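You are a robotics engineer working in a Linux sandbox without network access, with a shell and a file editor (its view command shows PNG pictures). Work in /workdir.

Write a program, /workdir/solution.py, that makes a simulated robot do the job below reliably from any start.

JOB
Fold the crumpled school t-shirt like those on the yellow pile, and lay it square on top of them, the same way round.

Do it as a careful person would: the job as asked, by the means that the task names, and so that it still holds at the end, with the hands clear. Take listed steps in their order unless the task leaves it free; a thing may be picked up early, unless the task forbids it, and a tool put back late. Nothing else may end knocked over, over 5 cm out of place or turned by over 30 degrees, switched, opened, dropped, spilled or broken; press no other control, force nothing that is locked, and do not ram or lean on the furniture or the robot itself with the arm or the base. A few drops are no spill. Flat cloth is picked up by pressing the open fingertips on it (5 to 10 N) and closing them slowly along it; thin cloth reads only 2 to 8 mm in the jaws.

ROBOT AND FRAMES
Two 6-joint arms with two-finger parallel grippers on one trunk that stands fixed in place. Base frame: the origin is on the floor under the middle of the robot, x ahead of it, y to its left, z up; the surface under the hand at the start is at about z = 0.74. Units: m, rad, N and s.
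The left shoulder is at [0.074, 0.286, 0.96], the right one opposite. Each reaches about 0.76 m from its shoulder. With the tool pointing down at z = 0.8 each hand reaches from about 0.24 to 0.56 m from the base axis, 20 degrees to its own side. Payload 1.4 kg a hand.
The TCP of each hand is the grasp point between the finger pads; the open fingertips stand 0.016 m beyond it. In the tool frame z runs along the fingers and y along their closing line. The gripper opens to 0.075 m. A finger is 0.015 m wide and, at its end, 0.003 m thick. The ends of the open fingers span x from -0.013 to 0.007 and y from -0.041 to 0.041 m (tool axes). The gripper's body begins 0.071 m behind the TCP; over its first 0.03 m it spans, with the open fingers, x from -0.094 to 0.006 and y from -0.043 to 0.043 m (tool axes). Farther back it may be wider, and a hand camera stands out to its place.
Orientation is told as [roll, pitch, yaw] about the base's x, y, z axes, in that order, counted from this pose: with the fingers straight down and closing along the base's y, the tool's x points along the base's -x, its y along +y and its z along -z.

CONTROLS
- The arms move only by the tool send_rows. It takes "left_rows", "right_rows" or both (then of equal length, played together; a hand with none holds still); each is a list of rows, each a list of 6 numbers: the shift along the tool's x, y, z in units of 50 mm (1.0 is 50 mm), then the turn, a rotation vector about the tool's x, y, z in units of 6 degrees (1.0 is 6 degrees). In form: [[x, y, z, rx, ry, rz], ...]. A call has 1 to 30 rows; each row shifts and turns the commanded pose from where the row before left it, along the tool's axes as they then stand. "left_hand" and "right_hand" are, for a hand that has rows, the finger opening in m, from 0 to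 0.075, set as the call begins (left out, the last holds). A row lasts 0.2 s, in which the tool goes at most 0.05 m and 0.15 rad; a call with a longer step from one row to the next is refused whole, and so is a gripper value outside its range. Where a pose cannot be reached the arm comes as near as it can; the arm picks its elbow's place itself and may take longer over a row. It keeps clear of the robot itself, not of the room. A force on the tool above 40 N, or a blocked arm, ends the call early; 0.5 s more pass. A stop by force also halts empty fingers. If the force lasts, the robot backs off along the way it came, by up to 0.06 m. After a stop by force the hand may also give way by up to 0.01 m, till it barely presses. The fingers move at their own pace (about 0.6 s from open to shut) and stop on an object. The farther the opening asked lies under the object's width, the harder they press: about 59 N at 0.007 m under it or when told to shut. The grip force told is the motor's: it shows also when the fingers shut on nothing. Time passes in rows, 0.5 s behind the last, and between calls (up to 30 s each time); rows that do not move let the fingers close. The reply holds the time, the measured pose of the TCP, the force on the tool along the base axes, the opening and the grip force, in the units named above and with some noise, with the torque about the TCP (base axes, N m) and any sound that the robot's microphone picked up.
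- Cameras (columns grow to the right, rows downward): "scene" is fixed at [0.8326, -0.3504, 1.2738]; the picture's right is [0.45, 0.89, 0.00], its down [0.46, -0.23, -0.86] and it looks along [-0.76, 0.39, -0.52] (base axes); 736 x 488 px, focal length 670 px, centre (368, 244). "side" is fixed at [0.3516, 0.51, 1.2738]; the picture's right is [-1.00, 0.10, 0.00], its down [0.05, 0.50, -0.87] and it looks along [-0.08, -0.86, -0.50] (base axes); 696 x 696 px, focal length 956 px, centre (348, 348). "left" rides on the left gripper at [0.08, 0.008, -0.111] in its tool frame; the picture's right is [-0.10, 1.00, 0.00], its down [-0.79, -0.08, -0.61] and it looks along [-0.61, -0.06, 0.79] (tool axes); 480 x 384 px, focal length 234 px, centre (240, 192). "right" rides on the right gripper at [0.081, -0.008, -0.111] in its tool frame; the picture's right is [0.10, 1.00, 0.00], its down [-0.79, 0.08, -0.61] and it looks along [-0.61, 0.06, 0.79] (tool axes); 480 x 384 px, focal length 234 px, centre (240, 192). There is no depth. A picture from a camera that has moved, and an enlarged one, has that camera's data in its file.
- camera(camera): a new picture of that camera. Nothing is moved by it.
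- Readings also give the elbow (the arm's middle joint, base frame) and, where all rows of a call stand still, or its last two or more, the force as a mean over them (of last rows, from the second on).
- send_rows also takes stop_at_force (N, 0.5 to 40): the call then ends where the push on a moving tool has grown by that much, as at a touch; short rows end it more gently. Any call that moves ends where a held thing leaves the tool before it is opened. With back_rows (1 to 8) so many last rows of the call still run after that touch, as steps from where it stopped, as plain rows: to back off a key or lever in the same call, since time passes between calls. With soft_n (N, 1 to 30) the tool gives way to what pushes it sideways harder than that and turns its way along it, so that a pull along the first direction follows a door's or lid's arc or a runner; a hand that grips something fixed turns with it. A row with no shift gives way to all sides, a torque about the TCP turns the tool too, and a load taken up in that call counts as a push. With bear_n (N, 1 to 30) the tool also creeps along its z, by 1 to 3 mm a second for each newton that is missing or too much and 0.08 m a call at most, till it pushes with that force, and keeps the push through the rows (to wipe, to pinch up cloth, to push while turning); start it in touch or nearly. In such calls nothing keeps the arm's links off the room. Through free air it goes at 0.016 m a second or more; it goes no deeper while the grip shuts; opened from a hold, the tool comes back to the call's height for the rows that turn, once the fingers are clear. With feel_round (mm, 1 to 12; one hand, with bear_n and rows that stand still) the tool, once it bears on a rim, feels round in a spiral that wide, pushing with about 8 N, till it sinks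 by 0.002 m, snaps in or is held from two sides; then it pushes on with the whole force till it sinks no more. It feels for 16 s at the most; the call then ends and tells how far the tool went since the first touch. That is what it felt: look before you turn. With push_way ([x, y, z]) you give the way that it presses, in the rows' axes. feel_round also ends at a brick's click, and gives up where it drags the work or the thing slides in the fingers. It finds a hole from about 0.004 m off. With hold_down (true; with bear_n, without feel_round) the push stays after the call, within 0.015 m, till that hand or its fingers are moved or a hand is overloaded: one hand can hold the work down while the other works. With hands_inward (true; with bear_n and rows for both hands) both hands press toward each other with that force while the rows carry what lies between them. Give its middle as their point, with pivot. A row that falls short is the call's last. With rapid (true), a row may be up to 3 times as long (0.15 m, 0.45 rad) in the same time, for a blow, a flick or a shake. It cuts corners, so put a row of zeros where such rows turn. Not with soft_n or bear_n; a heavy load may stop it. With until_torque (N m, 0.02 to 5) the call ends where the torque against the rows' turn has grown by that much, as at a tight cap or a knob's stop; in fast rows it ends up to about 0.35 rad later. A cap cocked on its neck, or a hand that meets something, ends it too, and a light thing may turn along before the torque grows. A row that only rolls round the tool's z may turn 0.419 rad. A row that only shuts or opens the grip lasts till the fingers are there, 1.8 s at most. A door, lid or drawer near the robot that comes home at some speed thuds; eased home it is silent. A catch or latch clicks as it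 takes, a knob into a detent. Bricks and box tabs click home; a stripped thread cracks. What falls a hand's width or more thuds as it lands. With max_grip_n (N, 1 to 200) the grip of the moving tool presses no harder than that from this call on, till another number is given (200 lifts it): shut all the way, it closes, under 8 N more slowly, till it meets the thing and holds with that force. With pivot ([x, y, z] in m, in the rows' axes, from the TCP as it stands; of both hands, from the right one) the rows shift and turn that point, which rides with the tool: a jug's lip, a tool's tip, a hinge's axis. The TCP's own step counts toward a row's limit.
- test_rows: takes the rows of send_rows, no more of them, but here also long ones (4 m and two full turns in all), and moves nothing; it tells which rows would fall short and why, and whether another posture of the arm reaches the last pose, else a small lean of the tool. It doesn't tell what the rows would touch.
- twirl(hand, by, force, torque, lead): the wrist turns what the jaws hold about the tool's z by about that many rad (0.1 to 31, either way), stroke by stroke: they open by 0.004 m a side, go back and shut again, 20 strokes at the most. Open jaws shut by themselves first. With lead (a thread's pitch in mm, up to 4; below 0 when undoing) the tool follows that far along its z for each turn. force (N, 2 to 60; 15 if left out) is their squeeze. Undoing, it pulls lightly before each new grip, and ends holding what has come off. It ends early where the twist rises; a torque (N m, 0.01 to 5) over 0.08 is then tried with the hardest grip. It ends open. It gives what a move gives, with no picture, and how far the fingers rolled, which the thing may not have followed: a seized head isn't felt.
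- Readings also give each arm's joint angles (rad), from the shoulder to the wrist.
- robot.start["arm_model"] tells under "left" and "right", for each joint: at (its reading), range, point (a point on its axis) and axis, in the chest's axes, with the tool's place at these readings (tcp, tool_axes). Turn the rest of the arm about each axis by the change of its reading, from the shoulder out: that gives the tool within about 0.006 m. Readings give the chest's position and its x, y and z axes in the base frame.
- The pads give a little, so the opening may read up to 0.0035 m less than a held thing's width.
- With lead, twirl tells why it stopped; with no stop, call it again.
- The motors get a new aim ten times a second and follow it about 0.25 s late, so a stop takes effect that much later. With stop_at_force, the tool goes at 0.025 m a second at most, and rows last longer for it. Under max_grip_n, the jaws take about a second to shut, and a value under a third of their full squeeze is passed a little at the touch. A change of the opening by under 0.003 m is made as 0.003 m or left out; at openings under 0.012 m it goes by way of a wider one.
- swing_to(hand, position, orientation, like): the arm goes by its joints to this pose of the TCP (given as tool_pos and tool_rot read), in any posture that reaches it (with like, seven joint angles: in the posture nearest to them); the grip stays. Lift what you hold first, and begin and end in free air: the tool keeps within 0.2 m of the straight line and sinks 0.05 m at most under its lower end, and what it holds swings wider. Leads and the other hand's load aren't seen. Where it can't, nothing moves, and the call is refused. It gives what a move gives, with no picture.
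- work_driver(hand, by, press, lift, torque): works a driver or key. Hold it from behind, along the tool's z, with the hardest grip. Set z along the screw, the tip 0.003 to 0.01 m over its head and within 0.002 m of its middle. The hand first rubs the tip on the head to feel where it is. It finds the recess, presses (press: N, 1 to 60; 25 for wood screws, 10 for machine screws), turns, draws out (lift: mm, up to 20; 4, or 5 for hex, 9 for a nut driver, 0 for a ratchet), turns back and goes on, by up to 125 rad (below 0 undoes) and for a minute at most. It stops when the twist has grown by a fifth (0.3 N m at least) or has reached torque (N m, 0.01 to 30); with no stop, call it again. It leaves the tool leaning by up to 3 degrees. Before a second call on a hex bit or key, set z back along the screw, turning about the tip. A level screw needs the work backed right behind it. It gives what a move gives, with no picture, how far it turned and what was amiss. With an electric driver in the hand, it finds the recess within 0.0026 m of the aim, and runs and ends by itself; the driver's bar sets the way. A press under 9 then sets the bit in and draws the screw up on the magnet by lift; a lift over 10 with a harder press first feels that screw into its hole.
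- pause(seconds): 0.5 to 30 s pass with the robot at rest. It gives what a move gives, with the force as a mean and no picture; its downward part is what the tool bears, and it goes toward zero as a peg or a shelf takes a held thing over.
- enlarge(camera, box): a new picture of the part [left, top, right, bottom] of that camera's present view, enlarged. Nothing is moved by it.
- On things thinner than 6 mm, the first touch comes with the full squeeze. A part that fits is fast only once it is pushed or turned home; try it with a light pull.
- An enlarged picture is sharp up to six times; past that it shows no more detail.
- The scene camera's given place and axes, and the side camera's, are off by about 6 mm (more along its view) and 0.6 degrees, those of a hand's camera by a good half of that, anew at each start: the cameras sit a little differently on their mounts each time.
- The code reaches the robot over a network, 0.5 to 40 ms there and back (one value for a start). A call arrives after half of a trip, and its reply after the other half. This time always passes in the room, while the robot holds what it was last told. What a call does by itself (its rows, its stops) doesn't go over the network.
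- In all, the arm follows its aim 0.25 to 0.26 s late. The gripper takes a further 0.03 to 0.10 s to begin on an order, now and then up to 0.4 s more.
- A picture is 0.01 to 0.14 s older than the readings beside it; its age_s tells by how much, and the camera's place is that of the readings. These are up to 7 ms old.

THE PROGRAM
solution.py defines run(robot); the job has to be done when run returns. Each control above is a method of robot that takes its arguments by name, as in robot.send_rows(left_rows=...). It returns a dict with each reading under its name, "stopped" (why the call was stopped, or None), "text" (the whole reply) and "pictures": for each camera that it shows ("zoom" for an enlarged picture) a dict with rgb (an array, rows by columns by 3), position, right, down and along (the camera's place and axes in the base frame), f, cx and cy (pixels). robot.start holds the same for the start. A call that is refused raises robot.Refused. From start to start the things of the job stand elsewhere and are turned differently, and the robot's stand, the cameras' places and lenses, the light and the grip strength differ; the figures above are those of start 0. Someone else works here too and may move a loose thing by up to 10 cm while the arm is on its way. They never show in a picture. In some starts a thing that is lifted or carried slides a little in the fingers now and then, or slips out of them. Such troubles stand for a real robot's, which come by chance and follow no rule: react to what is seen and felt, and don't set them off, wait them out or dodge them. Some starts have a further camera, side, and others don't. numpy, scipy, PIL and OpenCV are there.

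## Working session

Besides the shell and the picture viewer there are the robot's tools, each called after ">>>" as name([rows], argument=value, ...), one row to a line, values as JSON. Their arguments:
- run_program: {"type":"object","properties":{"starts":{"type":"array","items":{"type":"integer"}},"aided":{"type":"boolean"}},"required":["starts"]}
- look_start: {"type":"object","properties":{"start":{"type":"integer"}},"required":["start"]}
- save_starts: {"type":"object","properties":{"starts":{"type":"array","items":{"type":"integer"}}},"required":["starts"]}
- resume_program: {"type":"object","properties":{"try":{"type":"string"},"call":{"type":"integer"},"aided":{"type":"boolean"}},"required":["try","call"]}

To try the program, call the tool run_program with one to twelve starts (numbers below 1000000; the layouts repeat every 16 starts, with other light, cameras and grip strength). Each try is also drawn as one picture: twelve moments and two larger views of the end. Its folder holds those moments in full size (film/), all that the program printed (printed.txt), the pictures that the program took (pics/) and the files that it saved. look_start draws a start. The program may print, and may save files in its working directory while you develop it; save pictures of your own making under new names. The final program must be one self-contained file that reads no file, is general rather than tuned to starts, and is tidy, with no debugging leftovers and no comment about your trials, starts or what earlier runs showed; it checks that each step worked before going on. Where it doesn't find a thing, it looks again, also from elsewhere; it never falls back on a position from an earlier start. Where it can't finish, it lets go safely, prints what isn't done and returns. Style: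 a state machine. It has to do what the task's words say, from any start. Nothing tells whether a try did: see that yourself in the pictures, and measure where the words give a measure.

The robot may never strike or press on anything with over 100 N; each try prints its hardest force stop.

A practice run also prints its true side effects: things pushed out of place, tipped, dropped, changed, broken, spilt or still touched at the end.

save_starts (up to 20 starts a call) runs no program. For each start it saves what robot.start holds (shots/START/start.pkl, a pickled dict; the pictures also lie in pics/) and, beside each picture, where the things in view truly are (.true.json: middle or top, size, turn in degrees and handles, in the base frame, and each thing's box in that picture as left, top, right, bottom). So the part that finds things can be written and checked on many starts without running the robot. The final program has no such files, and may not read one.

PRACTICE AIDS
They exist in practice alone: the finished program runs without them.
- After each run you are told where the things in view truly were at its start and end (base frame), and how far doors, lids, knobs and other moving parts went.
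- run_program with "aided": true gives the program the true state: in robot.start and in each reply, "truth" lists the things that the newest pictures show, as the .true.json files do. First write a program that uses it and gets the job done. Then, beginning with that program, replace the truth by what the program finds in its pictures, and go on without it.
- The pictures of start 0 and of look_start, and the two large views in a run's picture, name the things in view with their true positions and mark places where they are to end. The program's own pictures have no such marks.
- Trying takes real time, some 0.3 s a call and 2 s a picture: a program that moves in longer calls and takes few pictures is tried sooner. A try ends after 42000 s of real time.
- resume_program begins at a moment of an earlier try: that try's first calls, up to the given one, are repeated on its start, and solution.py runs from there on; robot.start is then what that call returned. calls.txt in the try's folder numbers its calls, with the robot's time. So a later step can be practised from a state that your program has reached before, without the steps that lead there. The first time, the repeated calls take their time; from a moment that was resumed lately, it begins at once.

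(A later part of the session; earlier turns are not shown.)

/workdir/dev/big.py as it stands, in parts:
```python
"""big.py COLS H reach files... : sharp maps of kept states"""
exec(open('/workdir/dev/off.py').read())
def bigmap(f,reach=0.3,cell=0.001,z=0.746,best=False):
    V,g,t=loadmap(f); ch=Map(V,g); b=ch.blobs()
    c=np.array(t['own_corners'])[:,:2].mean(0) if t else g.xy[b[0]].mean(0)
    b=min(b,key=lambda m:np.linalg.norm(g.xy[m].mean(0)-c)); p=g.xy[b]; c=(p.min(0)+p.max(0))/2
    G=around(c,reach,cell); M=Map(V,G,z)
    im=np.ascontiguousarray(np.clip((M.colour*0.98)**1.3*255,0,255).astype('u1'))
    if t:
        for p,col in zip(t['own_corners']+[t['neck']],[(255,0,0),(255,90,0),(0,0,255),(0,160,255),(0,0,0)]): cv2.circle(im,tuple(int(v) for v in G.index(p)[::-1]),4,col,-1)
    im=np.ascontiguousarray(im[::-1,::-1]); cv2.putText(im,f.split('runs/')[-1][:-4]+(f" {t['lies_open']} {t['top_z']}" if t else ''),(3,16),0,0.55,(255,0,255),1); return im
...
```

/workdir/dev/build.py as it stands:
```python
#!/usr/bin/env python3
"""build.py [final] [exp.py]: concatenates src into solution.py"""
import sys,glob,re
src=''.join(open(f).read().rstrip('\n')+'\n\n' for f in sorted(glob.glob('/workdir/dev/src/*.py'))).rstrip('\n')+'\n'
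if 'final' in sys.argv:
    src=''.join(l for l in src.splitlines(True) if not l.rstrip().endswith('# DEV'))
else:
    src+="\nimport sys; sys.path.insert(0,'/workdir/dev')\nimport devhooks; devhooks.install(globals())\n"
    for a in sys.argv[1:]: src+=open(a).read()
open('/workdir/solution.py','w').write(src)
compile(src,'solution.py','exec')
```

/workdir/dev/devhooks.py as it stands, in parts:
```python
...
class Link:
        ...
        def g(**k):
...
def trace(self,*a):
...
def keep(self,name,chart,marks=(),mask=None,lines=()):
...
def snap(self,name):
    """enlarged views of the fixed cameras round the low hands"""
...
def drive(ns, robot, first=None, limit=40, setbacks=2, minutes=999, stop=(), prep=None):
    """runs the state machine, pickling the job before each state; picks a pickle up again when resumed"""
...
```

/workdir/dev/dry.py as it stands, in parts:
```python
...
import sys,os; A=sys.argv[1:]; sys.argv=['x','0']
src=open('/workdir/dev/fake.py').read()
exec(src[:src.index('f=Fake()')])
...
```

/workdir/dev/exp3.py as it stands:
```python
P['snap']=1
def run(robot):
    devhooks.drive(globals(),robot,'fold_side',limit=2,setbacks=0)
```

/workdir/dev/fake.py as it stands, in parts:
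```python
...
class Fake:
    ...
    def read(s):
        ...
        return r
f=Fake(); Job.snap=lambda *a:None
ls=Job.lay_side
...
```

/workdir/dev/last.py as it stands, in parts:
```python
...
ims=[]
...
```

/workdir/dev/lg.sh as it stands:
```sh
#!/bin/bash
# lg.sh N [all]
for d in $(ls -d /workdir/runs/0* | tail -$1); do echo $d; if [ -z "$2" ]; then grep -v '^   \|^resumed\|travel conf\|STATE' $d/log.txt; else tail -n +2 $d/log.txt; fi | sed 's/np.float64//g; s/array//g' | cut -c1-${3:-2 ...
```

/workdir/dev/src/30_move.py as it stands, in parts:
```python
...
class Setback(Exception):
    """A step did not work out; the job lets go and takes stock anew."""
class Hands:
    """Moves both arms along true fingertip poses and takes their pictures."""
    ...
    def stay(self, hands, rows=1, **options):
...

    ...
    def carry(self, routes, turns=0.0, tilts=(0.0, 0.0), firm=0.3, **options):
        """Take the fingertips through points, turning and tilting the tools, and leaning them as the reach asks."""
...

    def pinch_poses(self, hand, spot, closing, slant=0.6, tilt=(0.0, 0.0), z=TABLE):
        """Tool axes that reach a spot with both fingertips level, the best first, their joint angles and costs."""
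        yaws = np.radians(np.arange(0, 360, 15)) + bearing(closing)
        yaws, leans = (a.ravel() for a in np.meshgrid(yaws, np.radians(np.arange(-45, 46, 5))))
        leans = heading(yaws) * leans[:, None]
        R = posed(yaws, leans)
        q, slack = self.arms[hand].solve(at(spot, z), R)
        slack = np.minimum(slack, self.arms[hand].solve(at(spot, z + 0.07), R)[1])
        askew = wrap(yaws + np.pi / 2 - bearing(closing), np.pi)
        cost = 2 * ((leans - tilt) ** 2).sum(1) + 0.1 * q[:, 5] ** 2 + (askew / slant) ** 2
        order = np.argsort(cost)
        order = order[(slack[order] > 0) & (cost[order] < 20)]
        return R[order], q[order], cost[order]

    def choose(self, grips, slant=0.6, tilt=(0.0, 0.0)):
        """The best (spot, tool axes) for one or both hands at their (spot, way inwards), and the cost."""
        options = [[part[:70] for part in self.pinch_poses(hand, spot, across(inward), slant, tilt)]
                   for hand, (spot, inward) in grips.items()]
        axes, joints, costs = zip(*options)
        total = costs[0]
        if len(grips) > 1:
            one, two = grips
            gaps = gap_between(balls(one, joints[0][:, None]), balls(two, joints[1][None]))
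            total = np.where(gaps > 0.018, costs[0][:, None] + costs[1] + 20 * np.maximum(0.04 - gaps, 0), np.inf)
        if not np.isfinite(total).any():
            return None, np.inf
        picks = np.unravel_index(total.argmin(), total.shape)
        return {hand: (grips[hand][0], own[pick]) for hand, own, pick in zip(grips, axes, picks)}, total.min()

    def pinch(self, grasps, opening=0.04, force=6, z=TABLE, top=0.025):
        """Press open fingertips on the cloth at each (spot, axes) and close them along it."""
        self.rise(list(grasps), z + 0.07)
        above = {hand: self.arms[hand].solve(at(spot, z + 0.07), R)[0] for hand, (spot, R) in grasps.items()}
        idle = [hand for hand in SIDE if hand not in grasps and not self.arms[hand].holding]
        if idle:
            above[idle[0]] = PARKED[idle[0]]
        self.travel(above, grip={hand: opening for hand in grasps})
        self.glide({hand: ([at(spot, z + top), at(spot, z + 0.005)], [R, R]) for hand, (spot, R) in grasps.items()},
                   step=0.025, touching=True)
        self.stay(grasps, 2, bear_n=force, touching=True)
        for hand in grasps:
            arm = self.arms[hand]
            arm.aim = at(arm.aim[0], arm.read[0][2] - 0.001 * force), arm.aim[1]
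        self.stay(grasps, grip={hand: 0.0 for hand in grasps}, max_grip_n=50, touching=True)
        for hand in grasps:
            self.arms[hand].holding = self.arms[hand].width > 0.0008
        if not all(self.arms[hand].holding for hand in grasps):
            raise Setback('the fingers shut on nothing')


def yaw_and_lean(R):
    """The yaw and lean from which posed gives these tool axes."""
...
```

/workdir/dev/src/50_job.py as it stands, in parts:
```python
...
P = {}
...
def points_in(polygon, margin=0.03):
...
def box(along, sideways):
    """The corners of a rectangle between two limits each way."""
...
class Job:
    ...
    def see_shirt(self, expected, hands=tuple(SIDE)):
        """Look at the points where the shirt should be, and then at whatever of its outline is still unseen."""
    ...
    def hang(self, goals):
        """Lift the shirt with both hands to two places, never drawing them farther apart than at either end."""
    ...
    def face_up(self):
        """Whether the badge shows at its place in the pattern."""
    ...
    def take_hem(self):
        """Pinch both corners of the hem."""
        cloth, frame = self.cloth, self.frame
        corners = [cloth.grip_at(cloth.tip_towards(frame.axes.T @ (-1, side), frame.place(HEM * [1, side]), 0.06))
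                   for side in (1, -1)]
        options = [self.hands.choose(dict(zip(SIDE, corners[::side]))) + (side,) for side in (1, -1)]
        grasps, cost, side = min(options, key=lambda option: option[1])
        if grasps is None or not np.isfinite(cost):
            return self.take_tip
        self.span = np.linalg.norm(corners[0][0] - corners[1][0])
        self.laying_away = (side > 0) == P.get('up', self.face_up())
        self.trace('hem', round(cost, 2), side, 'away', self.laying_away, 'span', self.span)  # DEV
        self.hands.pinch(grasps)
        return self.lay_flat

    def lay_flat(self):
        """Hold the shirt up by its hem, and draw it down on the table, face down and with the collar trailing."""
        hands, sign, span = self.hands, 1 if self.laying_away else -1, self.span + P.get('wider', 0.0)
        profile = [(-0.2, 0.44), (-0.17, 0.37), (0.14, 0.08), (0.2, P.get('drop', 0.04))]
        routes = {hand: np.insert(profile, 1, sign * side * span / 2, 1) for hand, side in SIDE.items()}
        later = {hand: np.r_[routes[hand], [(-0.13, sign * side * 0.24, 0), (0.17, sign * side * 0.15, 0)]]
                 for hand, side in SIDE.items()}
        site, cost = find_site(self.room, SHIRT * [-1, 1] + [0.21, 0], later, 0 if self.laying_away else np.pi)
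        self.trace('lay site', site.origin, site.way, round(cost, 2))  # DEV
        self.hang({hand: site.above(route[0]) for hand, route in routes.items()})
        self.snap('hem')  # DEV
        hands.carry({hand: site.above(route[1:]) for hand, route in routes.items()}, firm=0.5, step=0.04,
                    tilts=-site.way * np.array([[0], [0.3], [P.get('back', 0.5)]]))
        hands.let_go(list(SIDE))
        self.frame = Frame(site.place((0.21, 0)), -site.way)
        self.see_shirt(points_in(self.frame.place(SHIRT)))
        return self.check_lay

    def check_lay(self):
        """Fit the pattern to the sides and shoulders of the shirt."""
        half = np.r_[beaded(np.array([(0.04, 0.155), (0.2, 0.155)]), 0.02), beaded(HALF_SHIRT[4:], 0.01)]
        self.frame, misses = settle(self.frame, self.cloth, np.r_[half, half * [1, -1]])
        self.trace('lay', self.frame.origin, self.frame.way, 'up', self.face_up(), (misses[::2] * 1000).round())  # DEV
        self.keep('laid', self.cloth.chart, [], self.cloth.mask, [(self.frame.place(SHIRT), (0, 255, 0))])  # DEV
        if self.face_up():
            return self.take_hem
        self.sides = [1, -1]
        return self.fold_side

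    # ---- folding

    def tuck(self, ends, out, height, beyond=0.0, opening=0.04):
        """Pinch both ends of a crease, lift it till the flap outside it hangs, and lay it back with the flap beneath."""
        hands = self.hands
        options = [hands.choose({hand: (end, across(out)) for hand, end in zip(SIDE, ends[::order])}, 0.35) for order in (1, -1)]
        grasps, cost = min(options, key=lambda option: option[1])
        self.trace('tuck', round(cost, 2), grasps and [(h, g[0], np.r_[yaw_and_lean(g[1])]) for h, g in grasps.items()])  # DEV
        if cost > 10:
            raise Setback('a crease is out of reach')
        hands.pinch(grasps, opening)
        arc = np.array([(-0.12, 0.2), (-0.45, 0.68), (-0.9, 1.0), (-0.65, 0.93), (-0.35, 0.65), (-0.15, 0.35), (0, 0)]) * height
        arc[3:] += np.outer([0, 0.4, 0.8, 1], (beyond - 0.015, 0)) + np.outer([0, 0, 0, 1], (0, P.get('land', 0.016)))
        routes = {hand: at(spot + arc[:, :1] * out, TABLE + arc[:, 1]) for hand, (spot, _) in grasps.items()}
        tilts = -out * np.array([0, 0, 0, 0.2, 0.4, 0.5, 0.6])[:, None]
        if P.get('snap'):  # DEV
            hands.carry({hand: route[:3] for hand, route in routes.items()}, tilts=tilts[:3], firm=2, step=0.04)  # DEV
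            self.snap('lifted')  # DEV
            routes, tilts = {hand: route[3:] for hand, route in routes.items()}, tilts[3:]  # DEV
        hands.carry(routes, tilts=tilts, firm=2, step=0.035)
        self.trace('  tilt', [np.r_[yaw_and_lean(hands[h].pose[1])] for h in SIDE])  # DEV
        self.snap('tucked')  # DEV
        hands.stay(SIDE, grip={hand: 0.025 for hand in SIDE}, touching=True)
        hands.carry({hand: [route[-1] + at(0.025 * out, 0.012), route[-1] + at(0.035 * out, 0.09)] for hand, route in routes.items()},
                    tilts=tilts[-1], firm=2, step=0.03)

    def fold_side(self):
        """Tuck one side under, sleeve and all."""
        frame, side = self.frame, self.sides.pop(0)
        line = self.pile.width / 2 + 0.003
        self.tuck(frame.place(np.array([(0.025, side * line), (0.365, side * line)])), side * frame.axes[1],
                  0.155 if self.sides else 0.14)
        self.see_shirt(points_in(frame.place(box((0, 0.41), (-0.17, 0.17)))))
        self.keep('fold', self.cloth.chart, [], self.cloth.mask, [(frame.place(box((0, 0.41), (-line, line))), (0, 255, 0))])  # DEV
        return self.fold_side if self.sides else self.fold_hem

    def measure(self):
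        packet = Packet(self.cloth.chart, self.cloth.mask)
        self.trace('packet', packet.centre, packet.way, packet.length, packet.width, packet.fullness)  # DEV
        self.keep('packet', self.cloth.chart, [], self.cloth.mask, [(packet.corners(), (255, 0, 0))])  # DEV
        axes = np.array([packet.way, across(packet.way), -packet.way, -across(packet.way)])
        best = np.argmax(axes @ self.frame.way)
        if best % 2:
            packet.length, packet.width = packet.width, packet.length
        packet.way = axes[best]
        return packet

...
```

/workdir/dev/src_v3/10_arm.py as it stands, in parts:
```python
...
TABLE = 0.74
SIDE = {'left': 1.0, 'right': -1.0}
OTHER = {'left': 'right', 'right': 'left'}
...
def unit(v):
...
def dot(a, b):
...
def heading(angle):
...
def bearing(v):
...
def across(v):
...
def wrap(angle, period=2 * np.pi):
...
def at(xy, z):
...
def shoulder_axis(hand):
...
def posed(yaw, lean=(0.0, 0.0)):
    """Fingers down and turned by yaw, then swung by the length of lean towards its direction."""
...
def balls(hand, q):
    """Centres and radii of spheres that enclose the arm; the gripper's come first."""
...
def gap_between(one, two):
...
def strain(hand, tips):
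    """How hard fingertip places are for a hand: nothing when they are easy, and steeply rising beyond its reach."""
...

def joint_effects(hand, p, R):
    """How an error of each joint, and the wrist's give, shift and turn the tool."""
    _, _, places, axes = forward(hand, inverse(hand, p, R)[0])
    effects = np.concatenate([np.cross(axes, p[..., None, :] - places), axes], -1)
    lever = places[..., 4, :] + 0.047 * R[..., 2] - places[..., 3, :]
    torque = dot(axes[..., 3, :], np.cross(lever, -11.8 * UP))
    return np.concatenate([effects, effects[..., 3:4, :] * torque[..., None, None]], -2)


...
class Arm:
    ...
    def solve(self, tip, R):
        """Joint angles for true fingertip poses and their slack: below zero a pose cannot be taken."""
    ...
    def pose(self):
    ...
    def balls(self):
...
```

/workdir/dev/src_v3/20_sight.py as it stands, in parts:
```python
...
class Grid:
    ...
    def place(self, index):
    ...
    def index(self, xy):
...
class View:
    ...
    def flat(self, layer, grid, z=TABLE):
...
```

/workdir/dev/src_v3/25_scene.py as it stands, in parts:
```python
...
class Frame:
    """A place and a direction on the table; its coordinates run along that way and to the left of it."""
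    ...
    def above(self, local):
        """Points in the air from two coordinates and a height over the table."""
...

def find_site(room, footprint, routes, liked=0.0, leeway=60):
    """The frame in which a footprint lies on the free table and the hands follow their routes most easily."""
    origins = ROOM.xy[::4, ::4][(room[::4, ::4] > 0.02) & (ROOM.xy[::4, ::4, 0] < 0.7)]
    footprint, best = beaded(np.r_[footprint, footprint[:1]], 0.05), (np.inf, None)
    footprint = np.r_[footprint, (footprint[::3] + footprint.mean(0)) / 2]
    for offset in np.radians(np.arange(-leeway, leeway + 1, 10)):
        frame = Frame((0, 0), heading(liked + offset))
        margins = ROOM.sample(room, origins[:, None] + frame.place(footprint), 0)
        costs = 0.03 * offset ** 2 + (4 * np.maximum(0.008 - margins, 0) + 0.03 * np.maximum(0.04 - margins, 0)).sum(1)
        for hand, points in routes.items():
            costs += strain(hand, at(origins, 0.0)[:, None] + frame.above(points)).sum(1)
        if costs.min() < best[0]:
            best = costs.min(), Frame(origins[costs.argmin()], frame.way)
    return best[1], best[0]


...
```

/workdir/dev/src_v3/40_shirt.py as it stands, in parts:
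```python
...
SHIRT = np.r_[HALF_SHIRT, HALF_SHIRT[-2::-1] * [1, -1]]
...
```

```bash
cd /workdir; rm -f runs/017_start2/*.key; python dev/build.py dev/exp3.py; python dev/dry.py runs/013_start2/state_0087_fold_side.pkl fold_side,fold_side all | cut -c1-250
```

```text
ARMS 20.2 -0.03
BAD 24.1 left [ 0.254 -0.077  0.814] [-1.19  0.85  1.3   1.11 -0.01  1.41] 0.425 -0.003
BAD 24.1 left [ 0.254 -0.078  0.811] [-1.19  0.88  1.25  1.12 -0.01  1.27] 0.412 -0.004
BAD 24.1 left [ 0.254 -0.079  0.809] [-1.19  0.91  1.21  1.14 -0.01  1.14] 0.399 -0.003
ARMS 28.1 -0.032
[0 0s 0] tuck 0.88 [('left', ([0.599, 0.078]), ([-0.018,  0.436, -0.008])), ('right', ([0.259, 0.084]), ([ 3.123, -0.087,  0.002]))]
[0 0s 0] travel plan 2 2.1
   1 2.9s dt2.9 real0 l n12 tip[0.599 0.078 0.81 ] lag[0. 0. 0.] F[0, 0, 0] w0.04 | r n12 tip[0.259 0.084 0.81 ] lag[0. 0. 0.] F[0, 0, 0] w0.04 ['rapid', 'left_hand', 'right_hand']
   2 4.0s dt1.1 real0 l n3 tip[0.599 0.078 0.745] lag[0. 0. 0.] F[0, 0, 0] w0.04 | r n3 tip[0.259 0.084 0.745] lag[0. 0. 0.] F[0, 0, 0] w0.04 []
   3 4.9s dt0.9 real0 l n2 tip[0.599 0.078 0.745] lag[0. 0. 0.] F[0, 0, 0] w0.04 | r n2 tip[0.259 0.084 0.745] lag[0. 0. 0.] F[0, 0, 0] w0.04 ['bear_n']
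   4 5.6s dt0.7 real0 l n1 tip[0.599 0.078 0.745] lag[0. 0. 6.] F[0, 0, 0] w0.003 | r n1 tip[0.259 0.084 0.745] lag[0. 0. 6.] F[0, 0, 0] w0.003 ['max_grip_n', 'left_hand', 'right_hand']
   5 7.9s dt2.3 real0 l n9 tip[ 0.596 -0.061  0.901] lag[ 0. -0.  6.] F[0, 0, 0] w0.003 | r n9 tip[ 0.256 -0.055  0.901] lag[0. 0. 6.] F[0, 0, 0] w0.003 []
   6 10.6s dt2.7 real0 l n11 tip[0.599 0.063 0.756] lag[0. 0. 0.] F[0, 0, 0] w0.003 | r n11 tip[0.259 0.069 0.756] lag[ 0. -0.  0.] F[0, 0, 0] w0.003 []
[6 11s 1]   tilt [([-0.019,  0.229, -0.705]), ([ 2.861, -0.165, -0.307])]
   7 11.3s dt0.7 real0 l n1 tip[0.599 0.063 0.756] lag[0. 0. 0.] F[0, 0, 0] w0.025 | r n1 tip[0.259 0.069 0.756] lag[ 0. -0.  0.] F[0, 0, 0] w0.025 ['left_hand', 'right_hand']
   8 13.6s dt2.3 real0 l n9 tip[0.599 0.098 0.846] lag[0. 0. 0.] F[0, 0, 0] w0.025 | r n9 tip[0.259 0.104 0.846] lag[ 0. -0.  0.] F[0, 0, 0] w0.025 []
[8 14s 1] tuck 1.62 [('left', ([ 0.256, -0.096]), ([-2.898, -0.254, -0.063])), ('right', ([ 0.596, -0.103]), ([-0.018,  0.436, -0.008]))]
[8 14s 1] travel plan 4 2.7
   9 17.5s dt3.9 real0 l n17 tip[ 0.256 -0.096  0.81 ] lag[-0.  0.  0.] F[0, 0, 0] w0.04 | r n17 tip[ 0.596 -0.103  0.81 ] lag[0. 0. 0.] F[0, 0, 0] w0.04 ['rapid', 'left_hand', 'right_hand']
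   10 18.6s dt1.1 real0 l n3 tip[ 0.256 -0.096  0.745] lag[-0.  0.  0.] F[0, 0, 0] w0.04 | r n3 tip[ 0.596 -0.103  0.745] lag[0. 0. 0.] F[0, 0, 0] w0.04 []
   11 19.5s dt0.9 real0 l n2 tip[ 0.256 -0.096  0.745] lag[-0.  0.  0.] F[0, 0, 0] w0.04 | r n2 tip[ 0.596 -0.103  0.745] lag[0. 0. 0.] F[0, 0, 0] w0.04 ['bear_n']
   12 20.2s dt0.7 real0 l n1 tip[ 0.256 -0.096  0.745] lag[-0.  0.  6.] F[0, 0, 0] w0.003 | r n1 tip[ 0.596 -0.103  0.745] lag[0. 0. 6.] F[0, 0, 0] w0.003 ['max_grip_n', 'left_hand', 'right_hand']
   13 24.1s dt3.9 real0 l n17 tip[0.258 0.029 0.886] lag[-0.  0.  6.] F[0, 0, 0] w0.003 | r n17 tip[0.598 0.023 0.886] lag[0. 0. 6.] F[0, 0, 0] w0.003 []
   14 27.4s dt3.3 real0 l n14 tip[ 0.256 -0.081  0.756] lag[0. 0. 0.] F[0, 0, 0] w0.003 | r n14 tip[ 0.596 -0.088  0.756] lag[ 0. -0.  0.] F[0, 0, 0] w0.003 []
[14 27s 2]   tilt [([-1.851, -0.08 ,  0.155]), ([-0.018,  0.254,  0.696])]
   15 28.1s dt0.7 real0 l n1 tip[ 0.256 -0.081  0.756] lag[0. 0. 0.] F[0, 0, 0] w0.025 | r n1 tip[ 0.596 -0.088  0.756] lag[ 0. -0.  0.] F[0, 0, 0] w0.025 ['left_hand', 'right_hand']
   16 30.0s dt1.9 real0 l n7 tip[ 0.255 -0.116  0.846] lag[0. 0. 0.] F[0, 0, 0] w0.025 | r n7 tip[ 0.595 -0.123  0.846] lag[ 0. -0.  0.] F[0, 0, 0] w0.025 []
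```

```bash
cd /workdir; python - <<'E'
p='dev/src/30_move.py'; s=open(p).read()
a=s.index('    def pinch_poses(self'); b=s.index('    def pinch(self')
s=s[:a]+'''    def pinch_poses(self, hand, spot, closing, slant=0.6, then=(0.0, 0.0, 0.07), z=TABLE):
        """Tool axes that reach a spot with both fingertips level, and then a place near it; the best come first."""
        yaws = np.radians(np.arange(0, 360, 15)) + bearing(closing)
        yaws, leans = (a.ravel() for a in np.meshgrid(yaws, np.radians(np.arange(-45, 46, 5))))
        R = posed(yaws, heading(yaws) * leans[:, None])
        q, slack = self.arms[hand].solve(at(spot, z) + np.array([(0, 0, 0), (0, 0, 0.07), then])[:, None], R)
        askew = wrap(yaws + np.pi / 2 - bearing(closing), np.pi)
        cost = 2 * leans ** 2 + 0.1 * q[0, :, 5] ** 2 + (askew / slant) ** 2
        order = np.argsort(cost)
        order = order[(slack.min(0)[order] > 0) & (cost[order] < 20)]
        return R[order], np.swapaxes(q, 0, 1)[order], cost[order]

    def choose(self, grips, slant=0.6, then=(0.0, 0.0, 0.07)):
        """The best (spot, tool axes) for one or both hands at their (spot, way inwards), and the cost."""
        options = [[part[:50] for part in self.pinch_poses(hand, spot, across(inward), slant, then)]
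                   for hand, (spot, inward) in grips.items()]
        axes, joints, costs = zip(*options)
        total = costs[0]
        if len(grips) > 1:
            one, two = grips
            gaps = gap_between(balls(one, joints[0][:, None, ::2]), balls(two, joints[1][None, :, ::2])).min(-1)
            total = np.where(gaps > 0.018, costs[0][:, None] + costs[1] + 20 * np.maximum(0.04 - gaps, 0), np.inf)
        if not np.isfinite(total).any():
            return None, np.inf
        picks = np.unravel_index(total.argmin(), total.shape)
        return {hand: (grips[hand][0], own[pick]) for hand, own, pick in zip(grips, axes, picks)}, total.min()

'''+s[b:]
open(p,'w').write(s)
p='dev/src/50_job.py'; s=open(p).read()
s=s.replace('''        options = [hands.choose({hand: (end, across(out)) for hand, end in zip(SIDE, ends[::order])}, 0.35) for order in (1, -1)]
''','''        options = [hands.choose({hand: (end, across(out)) for hand, end in zip(SIDE, ends[::order])}, 0.35,
                                at(-0.9 * height * out, height)) for order in (1, -1)]
''')
s=s.replace('''                  0.155 if self.sides else 0.14)
''','''                  0.155 if self.sides else 0.14, P.get('beyond', 0) if self.sides else 0)
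        frame.origin += side * frame.axes[1] * (P.get('beyond', 0) if self.sides else 0)
''')
open(p,'w').write(s)
E
cat > /tmp/study.py <<'E'
import sys; sys.argv=['x','0']
src=open('/workdir/dev/fake.py').read(); exec(src[:src.index('f=Fake()')])
H=Hands(Fake())
def tuck(ends,out,h):
    return min(H.choose({hand:(e,across(out)) for hand,e in zip(SIDE,ends[::o])},0.35,at(-0.9*h*out,h))[1] for o in(1,-1))
import time
for ang in (0,20,40,60,90):
    print('angle',ang)
    for x in (0.40,0.44,0.48):
        row=[]
        for y in(-0.15,-0.075,0,0.075,0.15):
            F=Frame(np.array([x,y])-0.2*heading(np.radians(ang)),heading(np.radians(ang)))
            c=[tuck(F.place(np.array([(0.025,s*.09),(0.365,s*.09)])),s*F.axes[1],0.15) for s in(1,-1)]+[tuck(F.place(np.array([(0.19,-.075),(0.19,.075)])),-F.way,0.18)]
            row.append('/'.join(f'{v:4.1f}' for v in c))
        print(x,' | '.join(row))
E
python dev/build.py dev/exp3.py; time python /tmp/study.py
```

```text
angle 0
0.4  6.5/ 6.0/ 4.1 |  3.5/ 2.4/ 2.2 |  3.9/ 3.9/ 1.5 |  2.4/ 3.5/ 2.2 |  6.0/ 6.5/ 4.1
0.44  6.6/ 6.7/ 7.5 |  4.2/ 3.1/ 4.8 |  2.8/ 2.8/ 3.7 |  3.1/ 4.2/ 4.8 |  6.7/ 6.6/ 7.5
0.48  8.0/ 7.0/ inf |  7.5/ 4.7/ 9.8 |  inf/ inf/ 7.0 |  4.7/ 7.5/ 9.8 |  7.0/ 8.0/ inf
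angle 20
0.4  5.0/ 9.8/ 3.3 |  4.0/ 4.2/ 3.2 |  2.5/ 1.6/ 3.7 |  2.4/ 0.6/ 6.4 |  5.9/ 2.7/ inf
0.44  inf/13.8/ 4.5 |  5.4/ 5.0/ 4.3 |  2.9/ 3.5/ 6.7 |  2.1/ 1.4/15.7 |  5.9/ 1.0/ inf
0.48  inf/19.0/ 8.1 |  inf/10.2/11.5 |  3.5/ inf/16.2 |  1.7/ 2.0/ inf |  3.5/ 1.7/ inf
angle 40
0.4  6.7/10.2/ 4.1 |  3.2/ 3.5/ 4.4 |  2.2/ 1.4/ 7.3 |  5.8/ 0.7/ inf |  9.7/ 0.3/ inf
0.44 10.3/ inf/ 4.1 |  3.6/ 6.3/ 6.8 |  1.6/ 3.3/10.8 |  0.9/ 1.3/ inf |  1.0/ 0.6/ inf
0.48  inf/ inf/ 5.0 |  6.3/ inf/10.8 |  3.2/ 6.3/ inf |  1.6/ 1.8/ inf |  1.0/ 1.3/ inf
angle 60
0.4  3.4/ 6.2/ 4.2 |  1.4/ 2.9/ 4.1 |  0.3/ 1.0/ 7.2 |  0.1/ 0.2/ inf |  0.1/ 0.2/ inf
0.44  6.1/10.3/ 4.2 |  2.9/ 3.5/ 5.0 |  1.1/ 1.7/10.8 |  0.4/ 1.1/ inf |  0.2/ 0.4/ inf
0.48 10.3/ inf/ 4.5 |  6.1/10.0/ 7.2 |  1.7/ 3.6/ inf |  1.4/ 1.9/ inf |  0.7/ 1.4/ inf
angle 90
0.4  0.2/ 0.4/ 4.0 |  0.2/ 0.3/ 4.4 |  0.2/ 0.3/ 7.3 |  0.2/ 0.3/ 9.2 |  0.2/ 0.4/ inf
0.44  0.5/ 0.7/ 3.1 |  0.3/ 0.4/ 3.4 |  0.2/ 0.3/ 5.5 |  0.3/ 0.3/11.7 |  0.4/ 0.7/ inf
0.48  1.0/ 1.4/ 4.9 |  0.5/ 0.7/ 5.3 |  0.3/ 0.6/ 9.2 |  0.5/ 0.6/12.3 |  0.8/ 1.1/ inf
real	0m21.247s
user	0m20.642s
sys	0m0.729s
```

```bash
cd /workdir; cat > dev/exp3.py <<'E'
P['snap']=1; P['beyond']=0.05
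def run(robot):
    devhooks.drive(globals(),robot,'fold_side',limit=2,setbacks=0)
E
python dev/build.py dev/exp3.py; python dev/dry.py runs/013_start2/state_0087_fold_side.pkl fold_side,fold_side | cut -c1-250
```

```text
ARMS 11.1 -0.034
ARMS 12.8 -0.011
[0 0s 0] tuck 2.97 [('left', ([0.599, 0.078]), ([-0.28 ,  0.755, -0.217])), ('right', ([0.259, 0.084]), ([ 2.861, -0.084,  0.024]))]
[0 0s 0] travel plan 2 2.0
[6 10s 1]   tilt [([-0.28 ,  0.236, -0.686]), ([ 3.123, -0.075, -0.158])]
[8 13s 1] tuck 4.53 [('left', ([ 0.257, -0.047]), ([ 0.243, -0.254, -0.063])), ('right', ([ 0.596, -0.053]), ([0.505, 0.687, 0.38 ]))]
[8 13s 1] travel plan 4 2.3
[14 25s 1]   tilt [([ 0.767, -0.089,  0.15 ]), ([0.505, 0.476, 0.53 ])]
```

```bash
cd /workdir; python - <<'E'
p='dev/src/50_job.py'; s=open(p).read()
s=s.replace('''0.35,
                                at(-0.9 * height * out, height))''','''0.2,
                                at(-0.45 * height * out, 0.6 * height))''')
open(p,'w').write(s)
E
for b in 0.0 0.02 0.03; do sed -i "s/P\['beyond'\]=.*/P['beyond']=$b/" dev/exp3.py; python dev/build.py dev/exp3.py; echo == $b; python dev/dry.py runs/013_start2/state_0087_fold_side.pkl fold_side,fold_side | cut -c1-250; done
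```

```text
== 0.0
ARMS 20.4 -0.014
BAD 24.3 left [ 0.254 -0.077  0.814] [-1.19  0.85  1.3   1.11 -0.01  1.41] 0.425 -0.003
BAD 24.3 left [ 0.254 -0.078  0.811] [-1.19  0.88  1.25  1.12 -0.01  1.27] 0.412 -0.004
BAD 24.3 left [ 0.254 -0.079  0.809] [-1.19  0.91  1.21  1.14 -0.01  1.14] 0.399 -0.003
ARMS 28.3 -0.032
[0 0s 0] tuck 3.2 [('left', ([0.599, 0.078]), ([-0.018,  0.611, -0.011])), ('right', ([0.259, 0.084]), ([ 2.861, -0.084,  0.024]))]
[0 0s 0] travel plan 2 2.1
[6 11s 1]   tilt [([-0.019,  0.229, -0.705]), ([ 2.861, -0.165, -0.307])]
[8 14s 1] tuck 3.37 [('left', ([ 0.256, -0.096]), ([-2.898, -0.254, -0.063])), ('right', ([ 0.596, -0.103]), ([-0.018,  0.611, -0.011]))]
[8 14s 1] travel plan 4 2.7
[14 28s 1]   tilt [([-1.851, -0.08 ,  0.155]), ([-0.018,  0.254,  0.696])]

== 0.02
ARMS 11.3 -0.004
ARMS 19.8 -0.007
ARMS 27.3 -0.005
[0 0s 0] tuck 3.2 [('left', ([0.599, 0.078]), ([-0.018,  0.611, -0.011])), ('right', ([0.259, 0.084]), ([ 2.861, -0.084,  0.024]))]
[0 0s 0] travel plan 2 2.1
[6 11s 1]   tilt [([-0.019,  0.232, -0.698]), ([ 3.123, -0.079, -0.155])]
[8 13s 1] tuck 3.54 [('left', ([ 0.256, -0.077]), ([-2.898, -0.254, -0.063])), ('right', ([ 0.596, -0.083]), ([-0.018,  0.698, -0.013]))]
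[8 13s 1] travel plan 4 2.9
[14 27s 1]   tilt [([-2.113, -0.167,  0.307]), ([-0.018,  0.486,  0.508])]

== 0.03
ARMS 11.3 -0.011
ARMS 13.0 -0.002
ARMS 19.8 -0.002
[0 0s 0] tuck 3.2 [('left', ([0.599, 0.078]), ([-0.018,  0.611, -0.011])), ('right', ([0.259, 0.084]), ([ 2.861, -0.084,  0.024]))]
[0 0s 0] travel plan 2 2.1
[6 11s 1]   tilt [([-0.019,  0.233, -0.694]), ([ 3.123, -0.078, -0.156])]
[8 13s 1] tuck 3.56 [('left', ([ 0.256, -0.067]), ([-2.898, -0.254, -0.063])), ('right', ([ 0.596, -0.073]), ([-0.018,  0.698, -0.013]))]
[8 13s 1] travel plan 4 2.9
[14 26s 1]   tilt [([-2.113, -0.17 ,  0.305]), ([-0.018,  0.483,  0.515])]
```

```bash
cd /workdir; python - <<'E'
p='dev/src/10_arm.py'; s=open(p).read()
s=s.replace('''def joint_effects(''','''def crowding(tips):
    """How near each hand's fingertips come to the line of the other arm."""
    total = 0
    for hand in SIDE:
        base = shoulder_axis(hand)[:2]
        arm, other = tips[hand][..., :2] - base, tips[OTHER[hand]][..., :2] - base
        gap = np.linalg.norm(other - arm * np.clip(dot(other, arm) / dot(arm, arm), 0, 1)[..., None], axis=-1)
        total = total + 15 * np.maximum(0.22 - gap, 0) ** 2
    return total


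def crease_strain(ends):
    """How hard it is to pinch the ends of a crease, where the tools may lean along it only."""
    line, total = 0.14 * unit(ends['left'] - ends['right'])[..., :2], crowding(ends)
    for hand, tip in ends.items():
        reach = tip[..., :2] - shoulder_axis(hand)[:2]
        least = np.min([np.linalg.norm(reach + share * line, axis=-1) for share in (-1, 0, 1)], 0)
        total = total + strain(hand, tip) + 5 * np.maximum(least - 0.47, 0)
    return total


def joint_effects(''')
open(p,'w').write(s)

p='dev/src/25_scene.py'; s=open(p).read()
s=s.replace('''def find_site(room, footprint, routes, liked=0.0, leeway=60):
    """The frame in which a footprint lies on the free table and the hands follow their routes most easily."""''','''def find_site(room, footprint, routes, liked=0.0, leeway=60, creases=()):
    """The frame in which a footprint lies on the free table, and the hands follow routes and pinch a crease most easily."""''')
s=s.replace('''        for hand, points in routes.items():
            costs += strain(hand, at(origins, 0.0)[:, None] + frame.above(points)).sum(1)
''','''        tips, *ends = [{hand: at(origins, 0.0)[:, None] + frame.above(points) for hand, points in plan.items()}
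                       for plan in (routes, *creases)]
        costs += sum(strain(hand, points).sum(1) for hand, points in tips.items())
        if ends:
            costs += crowding(tips).sum(1) + np.min([crease_strain(pair).sum(1) for pair in ends], 0)
''')
open(p,'w').write(s)

p='dev/src/30_move.py'; s=open(p).read()
s=s.replace('''slant=0.6, then=(0.0, 0.0, 0.07), z=TABLE):
        """Tool axes that reach a spot with both fingertips level, and then a place near it; the best come first."""''','''slant=0.6, goal=None, turning=0.0, z=TABLE):
        """Tool axes that reach a spot with level fingertips and can turn so far on the way to a goal; the best first."""''')
s=s.replace('''np.array([(0, 0, 0), (0, 0, 0.07), then])[:, None], R)''','''np.array([(0, 0, 0), (0, 0, 0.07)])[:, None], R)''')
s=s.replace('''        cost = 2 * leans ** 2 + 0.1 * q[0, :, 5] ** 2 + (askew / slant) ** 2
''','''        base = shoulder_axis(hand)[:2]
        roll = q[0, :, 5] - turning + (0 if goal is None else bearing(goal[:2] - base) - bearing(spot - base))
        cost = 1.5 * leans ** 2 + 0.05 * (q[0, :, 5] ** 2 + roll ** 2) + 5 * np.maximum(np.abs(roll) - 1.9, 0) + (askew / slant) ** 2
''')
s=s.replace('''    def choose(self, grips, slant=0.6, then=(0.0, 0.0, 0.07)):''','''    def choose(self, grips, slant=0.6, goals=None, turning=0.0):''')
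s=s.replace('''self.pinch_poses(hand, spot, across(inward), slant, then)]''','''self.pinch_poses(hand, spot, across(inward), slant, goals and goals[hand], turning)]''')
s=s.replace("joints[0][:, None, ::2]), balls(two, joints[1][None, :, ::2])).min(-1)","joints[0][:, None]), balls(two, joints[1][None]))")
s=s.replace("return R[order], np.swapaxes(q, 0, 1)[order], cost[order]","return R[order], q[0, order], cost[order]")
open(p,'w').write(s)

p='dev/src/50_job.py'; s=open(p).read()
a=s.index("        later = {hand: np.r_[routes[hand]"); b=s.index("        self.trace('lay site'")
s=s[:a]+'''        creases = [dict(zip(order, at([[(0.185, side * 0.09)], [(-0.155, side * 0.09)]], 0.0)))
                   for side in (1, -1) for order in itertools.permutations(SIDE)]
        site, cost = find_site(self.room, SHIRT * [-1, 1] + [0.21, 0], routes, 0 if self.laying_away else np.pi, creases=creases)
'''+s[b:]
s=s.replace('''        if self.face_up():
            return self.take_hem
        self.sides = [1, -1]
        return self.fold_side
''','''        return self.first_side if P.get('up', self.face_up()) else self.take_hem
''')
s=s.replace("self.laying_away = (side > 0) == P.get('up', self.face_up())","self.laying_away = (side > 0) != P.get('up', self.face_up())")
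a=s.index('    def tuck(self'); b=s.index('    def measure(self')
s=s[:a]+'''    def crease(self, side):
        """The two places by which a side's crease is held: at the hem and at the shoulder."""
        line = side * (self.pile.width / 2 + 0.003)
        return self.frame.place(np.array([(0.025, line), (0.365, line)]))

    def lay_crease(self, routes, out):
        """Bring a held crease down along routes, tilt it outwards, and leave it with a stroke that lays its ridge flat."""
        hands = self.hands
        tilts = -out * np.linspace(0, 0.6, len(next(iter(routes.values()))))[:, None]
        hands.carry(routes, tilts=tilts, firm=2, step=0.035)
        self.trace('  tilt', [np.r_[yaw_and_lean(hands[h].pose[1])] for h in routes])  # DEV
        self.snap('tucked')  # DEV
        hands.stay(routes, grip={hand: 0.025 for hand in routes}, touching=True)
        hands.carry({hand: route[-1] + at(np.outer([0.02, 0.025], out), [0.012, 0.09]) for hand, route in routes.items()},
                    tilts=tilts[-1], firm=2, step=0.03)

    def tuck(self, ends, out, height, beyond=0.0, opening=0.04):
        """Pinch both ends of a crease, lift it till the flap outside it hangs, and lay it back with the flap beneath."""
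        hands = self.hands
        options = [hands.choose({hand: (end, across(out)) for hand, end in zip(order, ends)}, 0.25)
                   for order in itertools.permutations(SIDE)]
        grasps, cost = min(options, key=lambda option: option[1])
        self.trace('tuck', round(cost, 2), grasps and [(h, g[0], np.r_[yaw_and_lean(g[1])]) for h, g in grasps.items()])  # DEV
        if cost > 10:
            raise Setback('a crease is out of reach')
        hands.pinch(grasps, opening)
        arc = np.array([(-0.12, 0.2), (-0.45, 0.68), (-0.9, 1.0), (-0.65, 0.93), (-0.35, 0.65), (-0.15, 0.35), (0, 0)]) * height
        arc[3:] += np.outer([0, 0.4, 0.8, 1], (beyond - 0.015, 0)) + np.outer([0, 0, 0, 1], (0, P.get('land', 0.016)))
        routes = {hand: at(spot + arc[:, :1] * out, TABLE + arc[:, 1]) for hand, (spot, _) in grasps.items()}
        hands.carry({hand: route[:3] for hand, route in routes.items()}, firm=2, step=0.04)
        self.snap('lifted')  # DEV
        self.lay_crease({hand: route[3:] for hand, route in routes.items()}, out)

    def first_side(self):
        """Hang the shirt from the crease of one side, and lay it down across the robot with that side beneath."""
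        hands, frame, sites, options = self.hands, self.frame, {}, []
        profile = [(-0.2, 0.39), (-0.17, 0.33), (0.08, 0.125), (0.16, 0.055), (0.2, P.get('land', 0.016))]
        for sign in (1, -1):
            routes = {hand: np.insert(profile, 1, sign * side * 0.17, 1) for hand, side in SIDE.items()}
            later = {hand: [(0.035, sign * side * 0.17, 0)] for hand, side in SIDE.items()}
            sites[sign] = routes, *find_site(self.room, box((-0.1, 0.22), (-0.21, 0.21)), routes, (1 - sign) * np.pi / 2, creases=[later])
        for side, order in itertools.product((1, -1), itertools.permutations(SIDE)):
            ends, out = dict(zip(order, self.crease(side))), side * frame.axes[1]
            sign = np.sign(across(out) @ (ends['left'] - ends['right']))
            routes, site, effort = sites[sign]
            goals = {hand: site.above(route[-1]) for hand, route in routes.items()}
            grasps, cost = hands.choose({hand: (end, frame.way) for hand, end in ends.items()}, 0.25, goals,
                                        wrap(bearing(site.way) - bearing(out)))
            options.append((cost + 3 * effort + 0.5 * sign, side, sign, order, grasps))
        self.trace('first', [(round(o[0], 1),) + o[1:3] for o in options])  # DEV
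        cost, side, sign, order, grasps = min(options, key=lambda option: option[0])
        if cost > 12:
            raise Setback('the creases are out of reach')
        routes, site, _ = sites[sign]
        self.trace('  site', site.origin, site.way, [(h, g[0], np.r_[yaw_and_lean(g[1])]) for h, g in grasps.items()])  # DEV
        routes = {hand: site.above(route) for hand, route in routes.items()}
        hands.pinch(grasps)
        self.hang({hand: route[0] for hand, route in routes.items()})
        self.snap('lifted')  # DEV
        self.lay_crease({hand: route[1:] for hand, route in routes.items()}, site.way)
        way = -side * across(site.way)
        self.frame = Frame(routes[order[0]][-1, :2] - 0.025 * way + (0.012 - self.pile.width / 2) * site.way, way)
        self.side = -side
        self.see_shirt(points_in(self.frame.place(box((0, 0.41), (-side * 0.25, side * 0.1)))))
        self.keep('first', self.cloth.chart, [], self.cloth.mask, [(self.frame.place(box((0, 0.41), (-0.09, 0.09))), (0, 255, 0))])  # DEV
        return self.second_side

    def second_side(self):
        """Tuck the other side under, sleeve and all."""
        frame = self.frame
        self.tuck(self.crease(self.side), self.side * frame.axes[1], 0.14)
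        self.see_shirt(points_in(frame.place(box((0, 0.41), (-0.1, 0.1)))))
        self.keep('second', self.cloth.chart, [], self.cloth.mask, [(frame.place(box((0, 0.41), (-0.09, 0.09))), (0, 255, 0))])  # DEV
        return self.fold_hem

'''+s[b:]
open(p,'w').write(s)
E
cat > dev/exp3.py <<'E'
P['up']=True
def run(robot):
    devhooks.drive(globals(),robot,'take_hem',limit=5,setbacks=0)
E
python dev/build.py dev/exp3.py; time python dev/dry.py runs/013_start2/state_0087_fold_side.pkl take_hem,lay_flat,first_side,second_side | cut -c1-250
```

```text
[0 0s 0] hem 0.58 1 away False span 0.2895845757048548
[0 0s 0] travel plan 4 2.1
[4 5s 1] lay site [ 0.48  -0.028] [-0.94  -0.342] 0.08
[8 15s 2] first [((8.1), 1, (1.0)), ((1.2), 1, (-1.0)), ((7.6), -1, (-1.0)), ((inf), -1, (1.0))]
[8 15s 2]   site [0.444 0.008] [-1.  0.] [('right', ([ 0.275, -0.006]), ([0.349, 0.   , 0.   ])), ('left', ([0.595, 0.11 ]), ([0.087, 0.348, 0.03 ]))]
[8 15s 2] travel plan 4 2.3
[14 28s 3]   tilt [([1.309, 0.082, 0.145]), ([ 1.047,  0.   , -0.   ])]
[16 31s 3] tuck 0.25 [('right', ([ 0.41 , -0.162]), ([1.571, 0.   , 0.   ])), ('left', ([0.41 , 0.178]), ([-1.571,  0.   ,  0.   ]))]
[22 39s 3]   tilt [([ 1.571, -0.3  , -0.   ]), ([-1.571, -0.6  ,  0.   ])]

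real	0m4.174s
user	0m4.126s
sys	0m0.172s
```

```bash
cd /workdir; python - <<'E'
p='dev/src/50_job.py'; s=open(p).read()
s=s.replace('''            sites[sign] = routes, *find_site(self.room, box((-0.1, 0.22), (-0.21, 0.21)), routes, (1 - sign) * np.pi / 2, creases=[later])
''','''            wrists = {hand: np.r_[route, route[-1:] + (0.06, 0, 0.06)] for hand, route in routes.items()}
            sites[sign] = routes, *find_site(self.room, box((-0.1, 0.22), (-0.21, 0.21)), wrists, (1 - sign) * np.pi / 2, creases=[later])
''')
open(p,'w').write(s)
E
python dev/build.py dev/exp3.py; python dev/dry.py runs/013_start2/state_0087_fold_side.pkl take_hem,lay_flat,first_side,second_side | cut -c1-250
```

```text
[0 0s 0] hem 0.58 1 away False span 0.2895845757048548
[0 0s 0] travel plan 4 2.1
[4 5s 0] lay site [ 0.48  -0.028] [-0.94  -0.342] 0.08
[8 15s 1] first [((8.2), 1, (1.0)), ((1.1), 1, (-1.0)), ((7.4), -1, (-1.0)), ((inf), -1, (1.0))]
[8 15s 1]   site [ 0.504 -0.004] [-1.  0.] [('right', ([ 0.275, -0.006]), ([0.349, 0.   , 0.   ])), ('left', ([0.595, 0.11 ]), ([0.349, 0.328, 0.119]))]
[8 15s 1] travel plan 4 2.3
[14 28s 2]   tilt [([1.309, 0.371, 0.126]), ([1.047, 0.31 , 0.16 ])]
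[16 31s 2] tuck 0.28 [('right', ([ 0.47 , -0.174]), ([1.571, 0.   , 0.   ])), ('left', ([0.47 , 0.166]), ([-1.571,  0.   ,  0.   ]))]
[22 40s 2]   tilt [([ 1.571, -0.3  , -0.   ]), ([-1.571, -0.331,  0.112])]
```

>>> resume_program(try="013_start2", call=87, aided=true)

```text
start 2: the program ran to its end; ended at 185 s after 43 calls; force stops 0; side effects: none; picture: runs/018_start2/film.png
truly, at the start (base frame, m): yellow school t-shirt middle [0.399, -0.026, 0.77], its own corners (two of the hem, then the upper outer ends) [[0.363, -0.026, 0.741], [0.353, 0.032, 0.742], [0.347, -0.009, 0.763], [0.432, -0.014, 0.741]], the middle of its top edge [0.411, 0.046, 0.743], 21% lying open; folded school t-shirt middle [0.305, -0.415, 0.771], turned -89.0 degrees; folded school t-shirt middle [0.315, -0.411, 0.75], turned -91.0 degrees
truly, at the end (base frame, m): yellow school t-shirt middle [0.393, 0.011, 0.749], its own corners (two of the hem, then the upper outer ends) [[0.431, -0.221, 0.742], [0.311, -0.188, 0.742], [0.413, 0.102, 0.741], [0.434, 0.114, 0.741]], the middle of its top edge [0.408, 0.205, 0.742], 52% lying open
```

```bash
cd /workdir; dev/lg.sh 1; python dev/last.py 1 4 420 0.3
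```

```text
/workdir/runs/018_start2
[87 124s 0] hem 0.58 1 away False span 0.2895845757048548
[87 124s 0] travel plan 4 2.1
[91 131s 52] lay site [ 0.48  -0.028] [-0.94  -0.342] 0.08
[100 145s 375] lay [ 0.285 -0.094] [0.921 0.39 ] up False [-0. -1. -1. -2.  5.  4.  3.  3.  2. -5. -6. -8. -1. -4. -4. -3.  8.  7.  2.  3. -2. -2. -5.]
[100 145s 375] laid truth [[0.338, -0.245, 0.742], [0.219, 0.036, 0.748], [0.51, 0.162, 0.741], [0.649, -0.135, 0.743]] [0.664, 0.062, 0.742] 0.92 0.766
[100 145s 376] first [((inf), 1, (1.0)), ((1.0), 1, (-1.0)), ((7.6), -1, (-1.0)), ((11.7), -1, (1.0))]
[100 145s 376]   site [ 0.504 -0.004] [-1.  0.] [('right', ([ 0.272, -0.   ]), ([0.4, 0. , 0. ])), ('left', ([0.585, 0.132]), ([0.4  , 0.241, 0.102]))]
[108 162s 826]   tilt [([ 1.567,  0.16 , -0.087]), ([1.059, 0.317, 0.161])]
[115 168s 875] first truth [[0.543, -0.223, 0.742], [0.31, -0.187, 0.742], [0.413, 0.103, 0.741], [0.644, 0.111, 0.745]] [0.4, 0.206, 0.742] 0.76 0.77
[115 168s 875] tuck 0.28 [('right', ([ 0.47 , -0.174]), ([1.571, 0.   , 0.   ])), ('left', ([0.47 , 0.166]), ([-1.571,  0.   ,  0.   ]))]
[123 178s 1109]   tilt [([ 1.566, -0.299, -0.001]), ([-1.575, -0.327,  0.111])]
[127 182s 1169] travel plan 3 1.4
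[130 185s 1177] second truth [[0.431, -0.221, 0.742], [0.311, -0.188, 0.742], [0.413, 0.102, 0.741], [0.434, 0.114, 0.741]] [0.408, 0.205, 0.742] 0.52 0.771
[130 185s 1178] END
```

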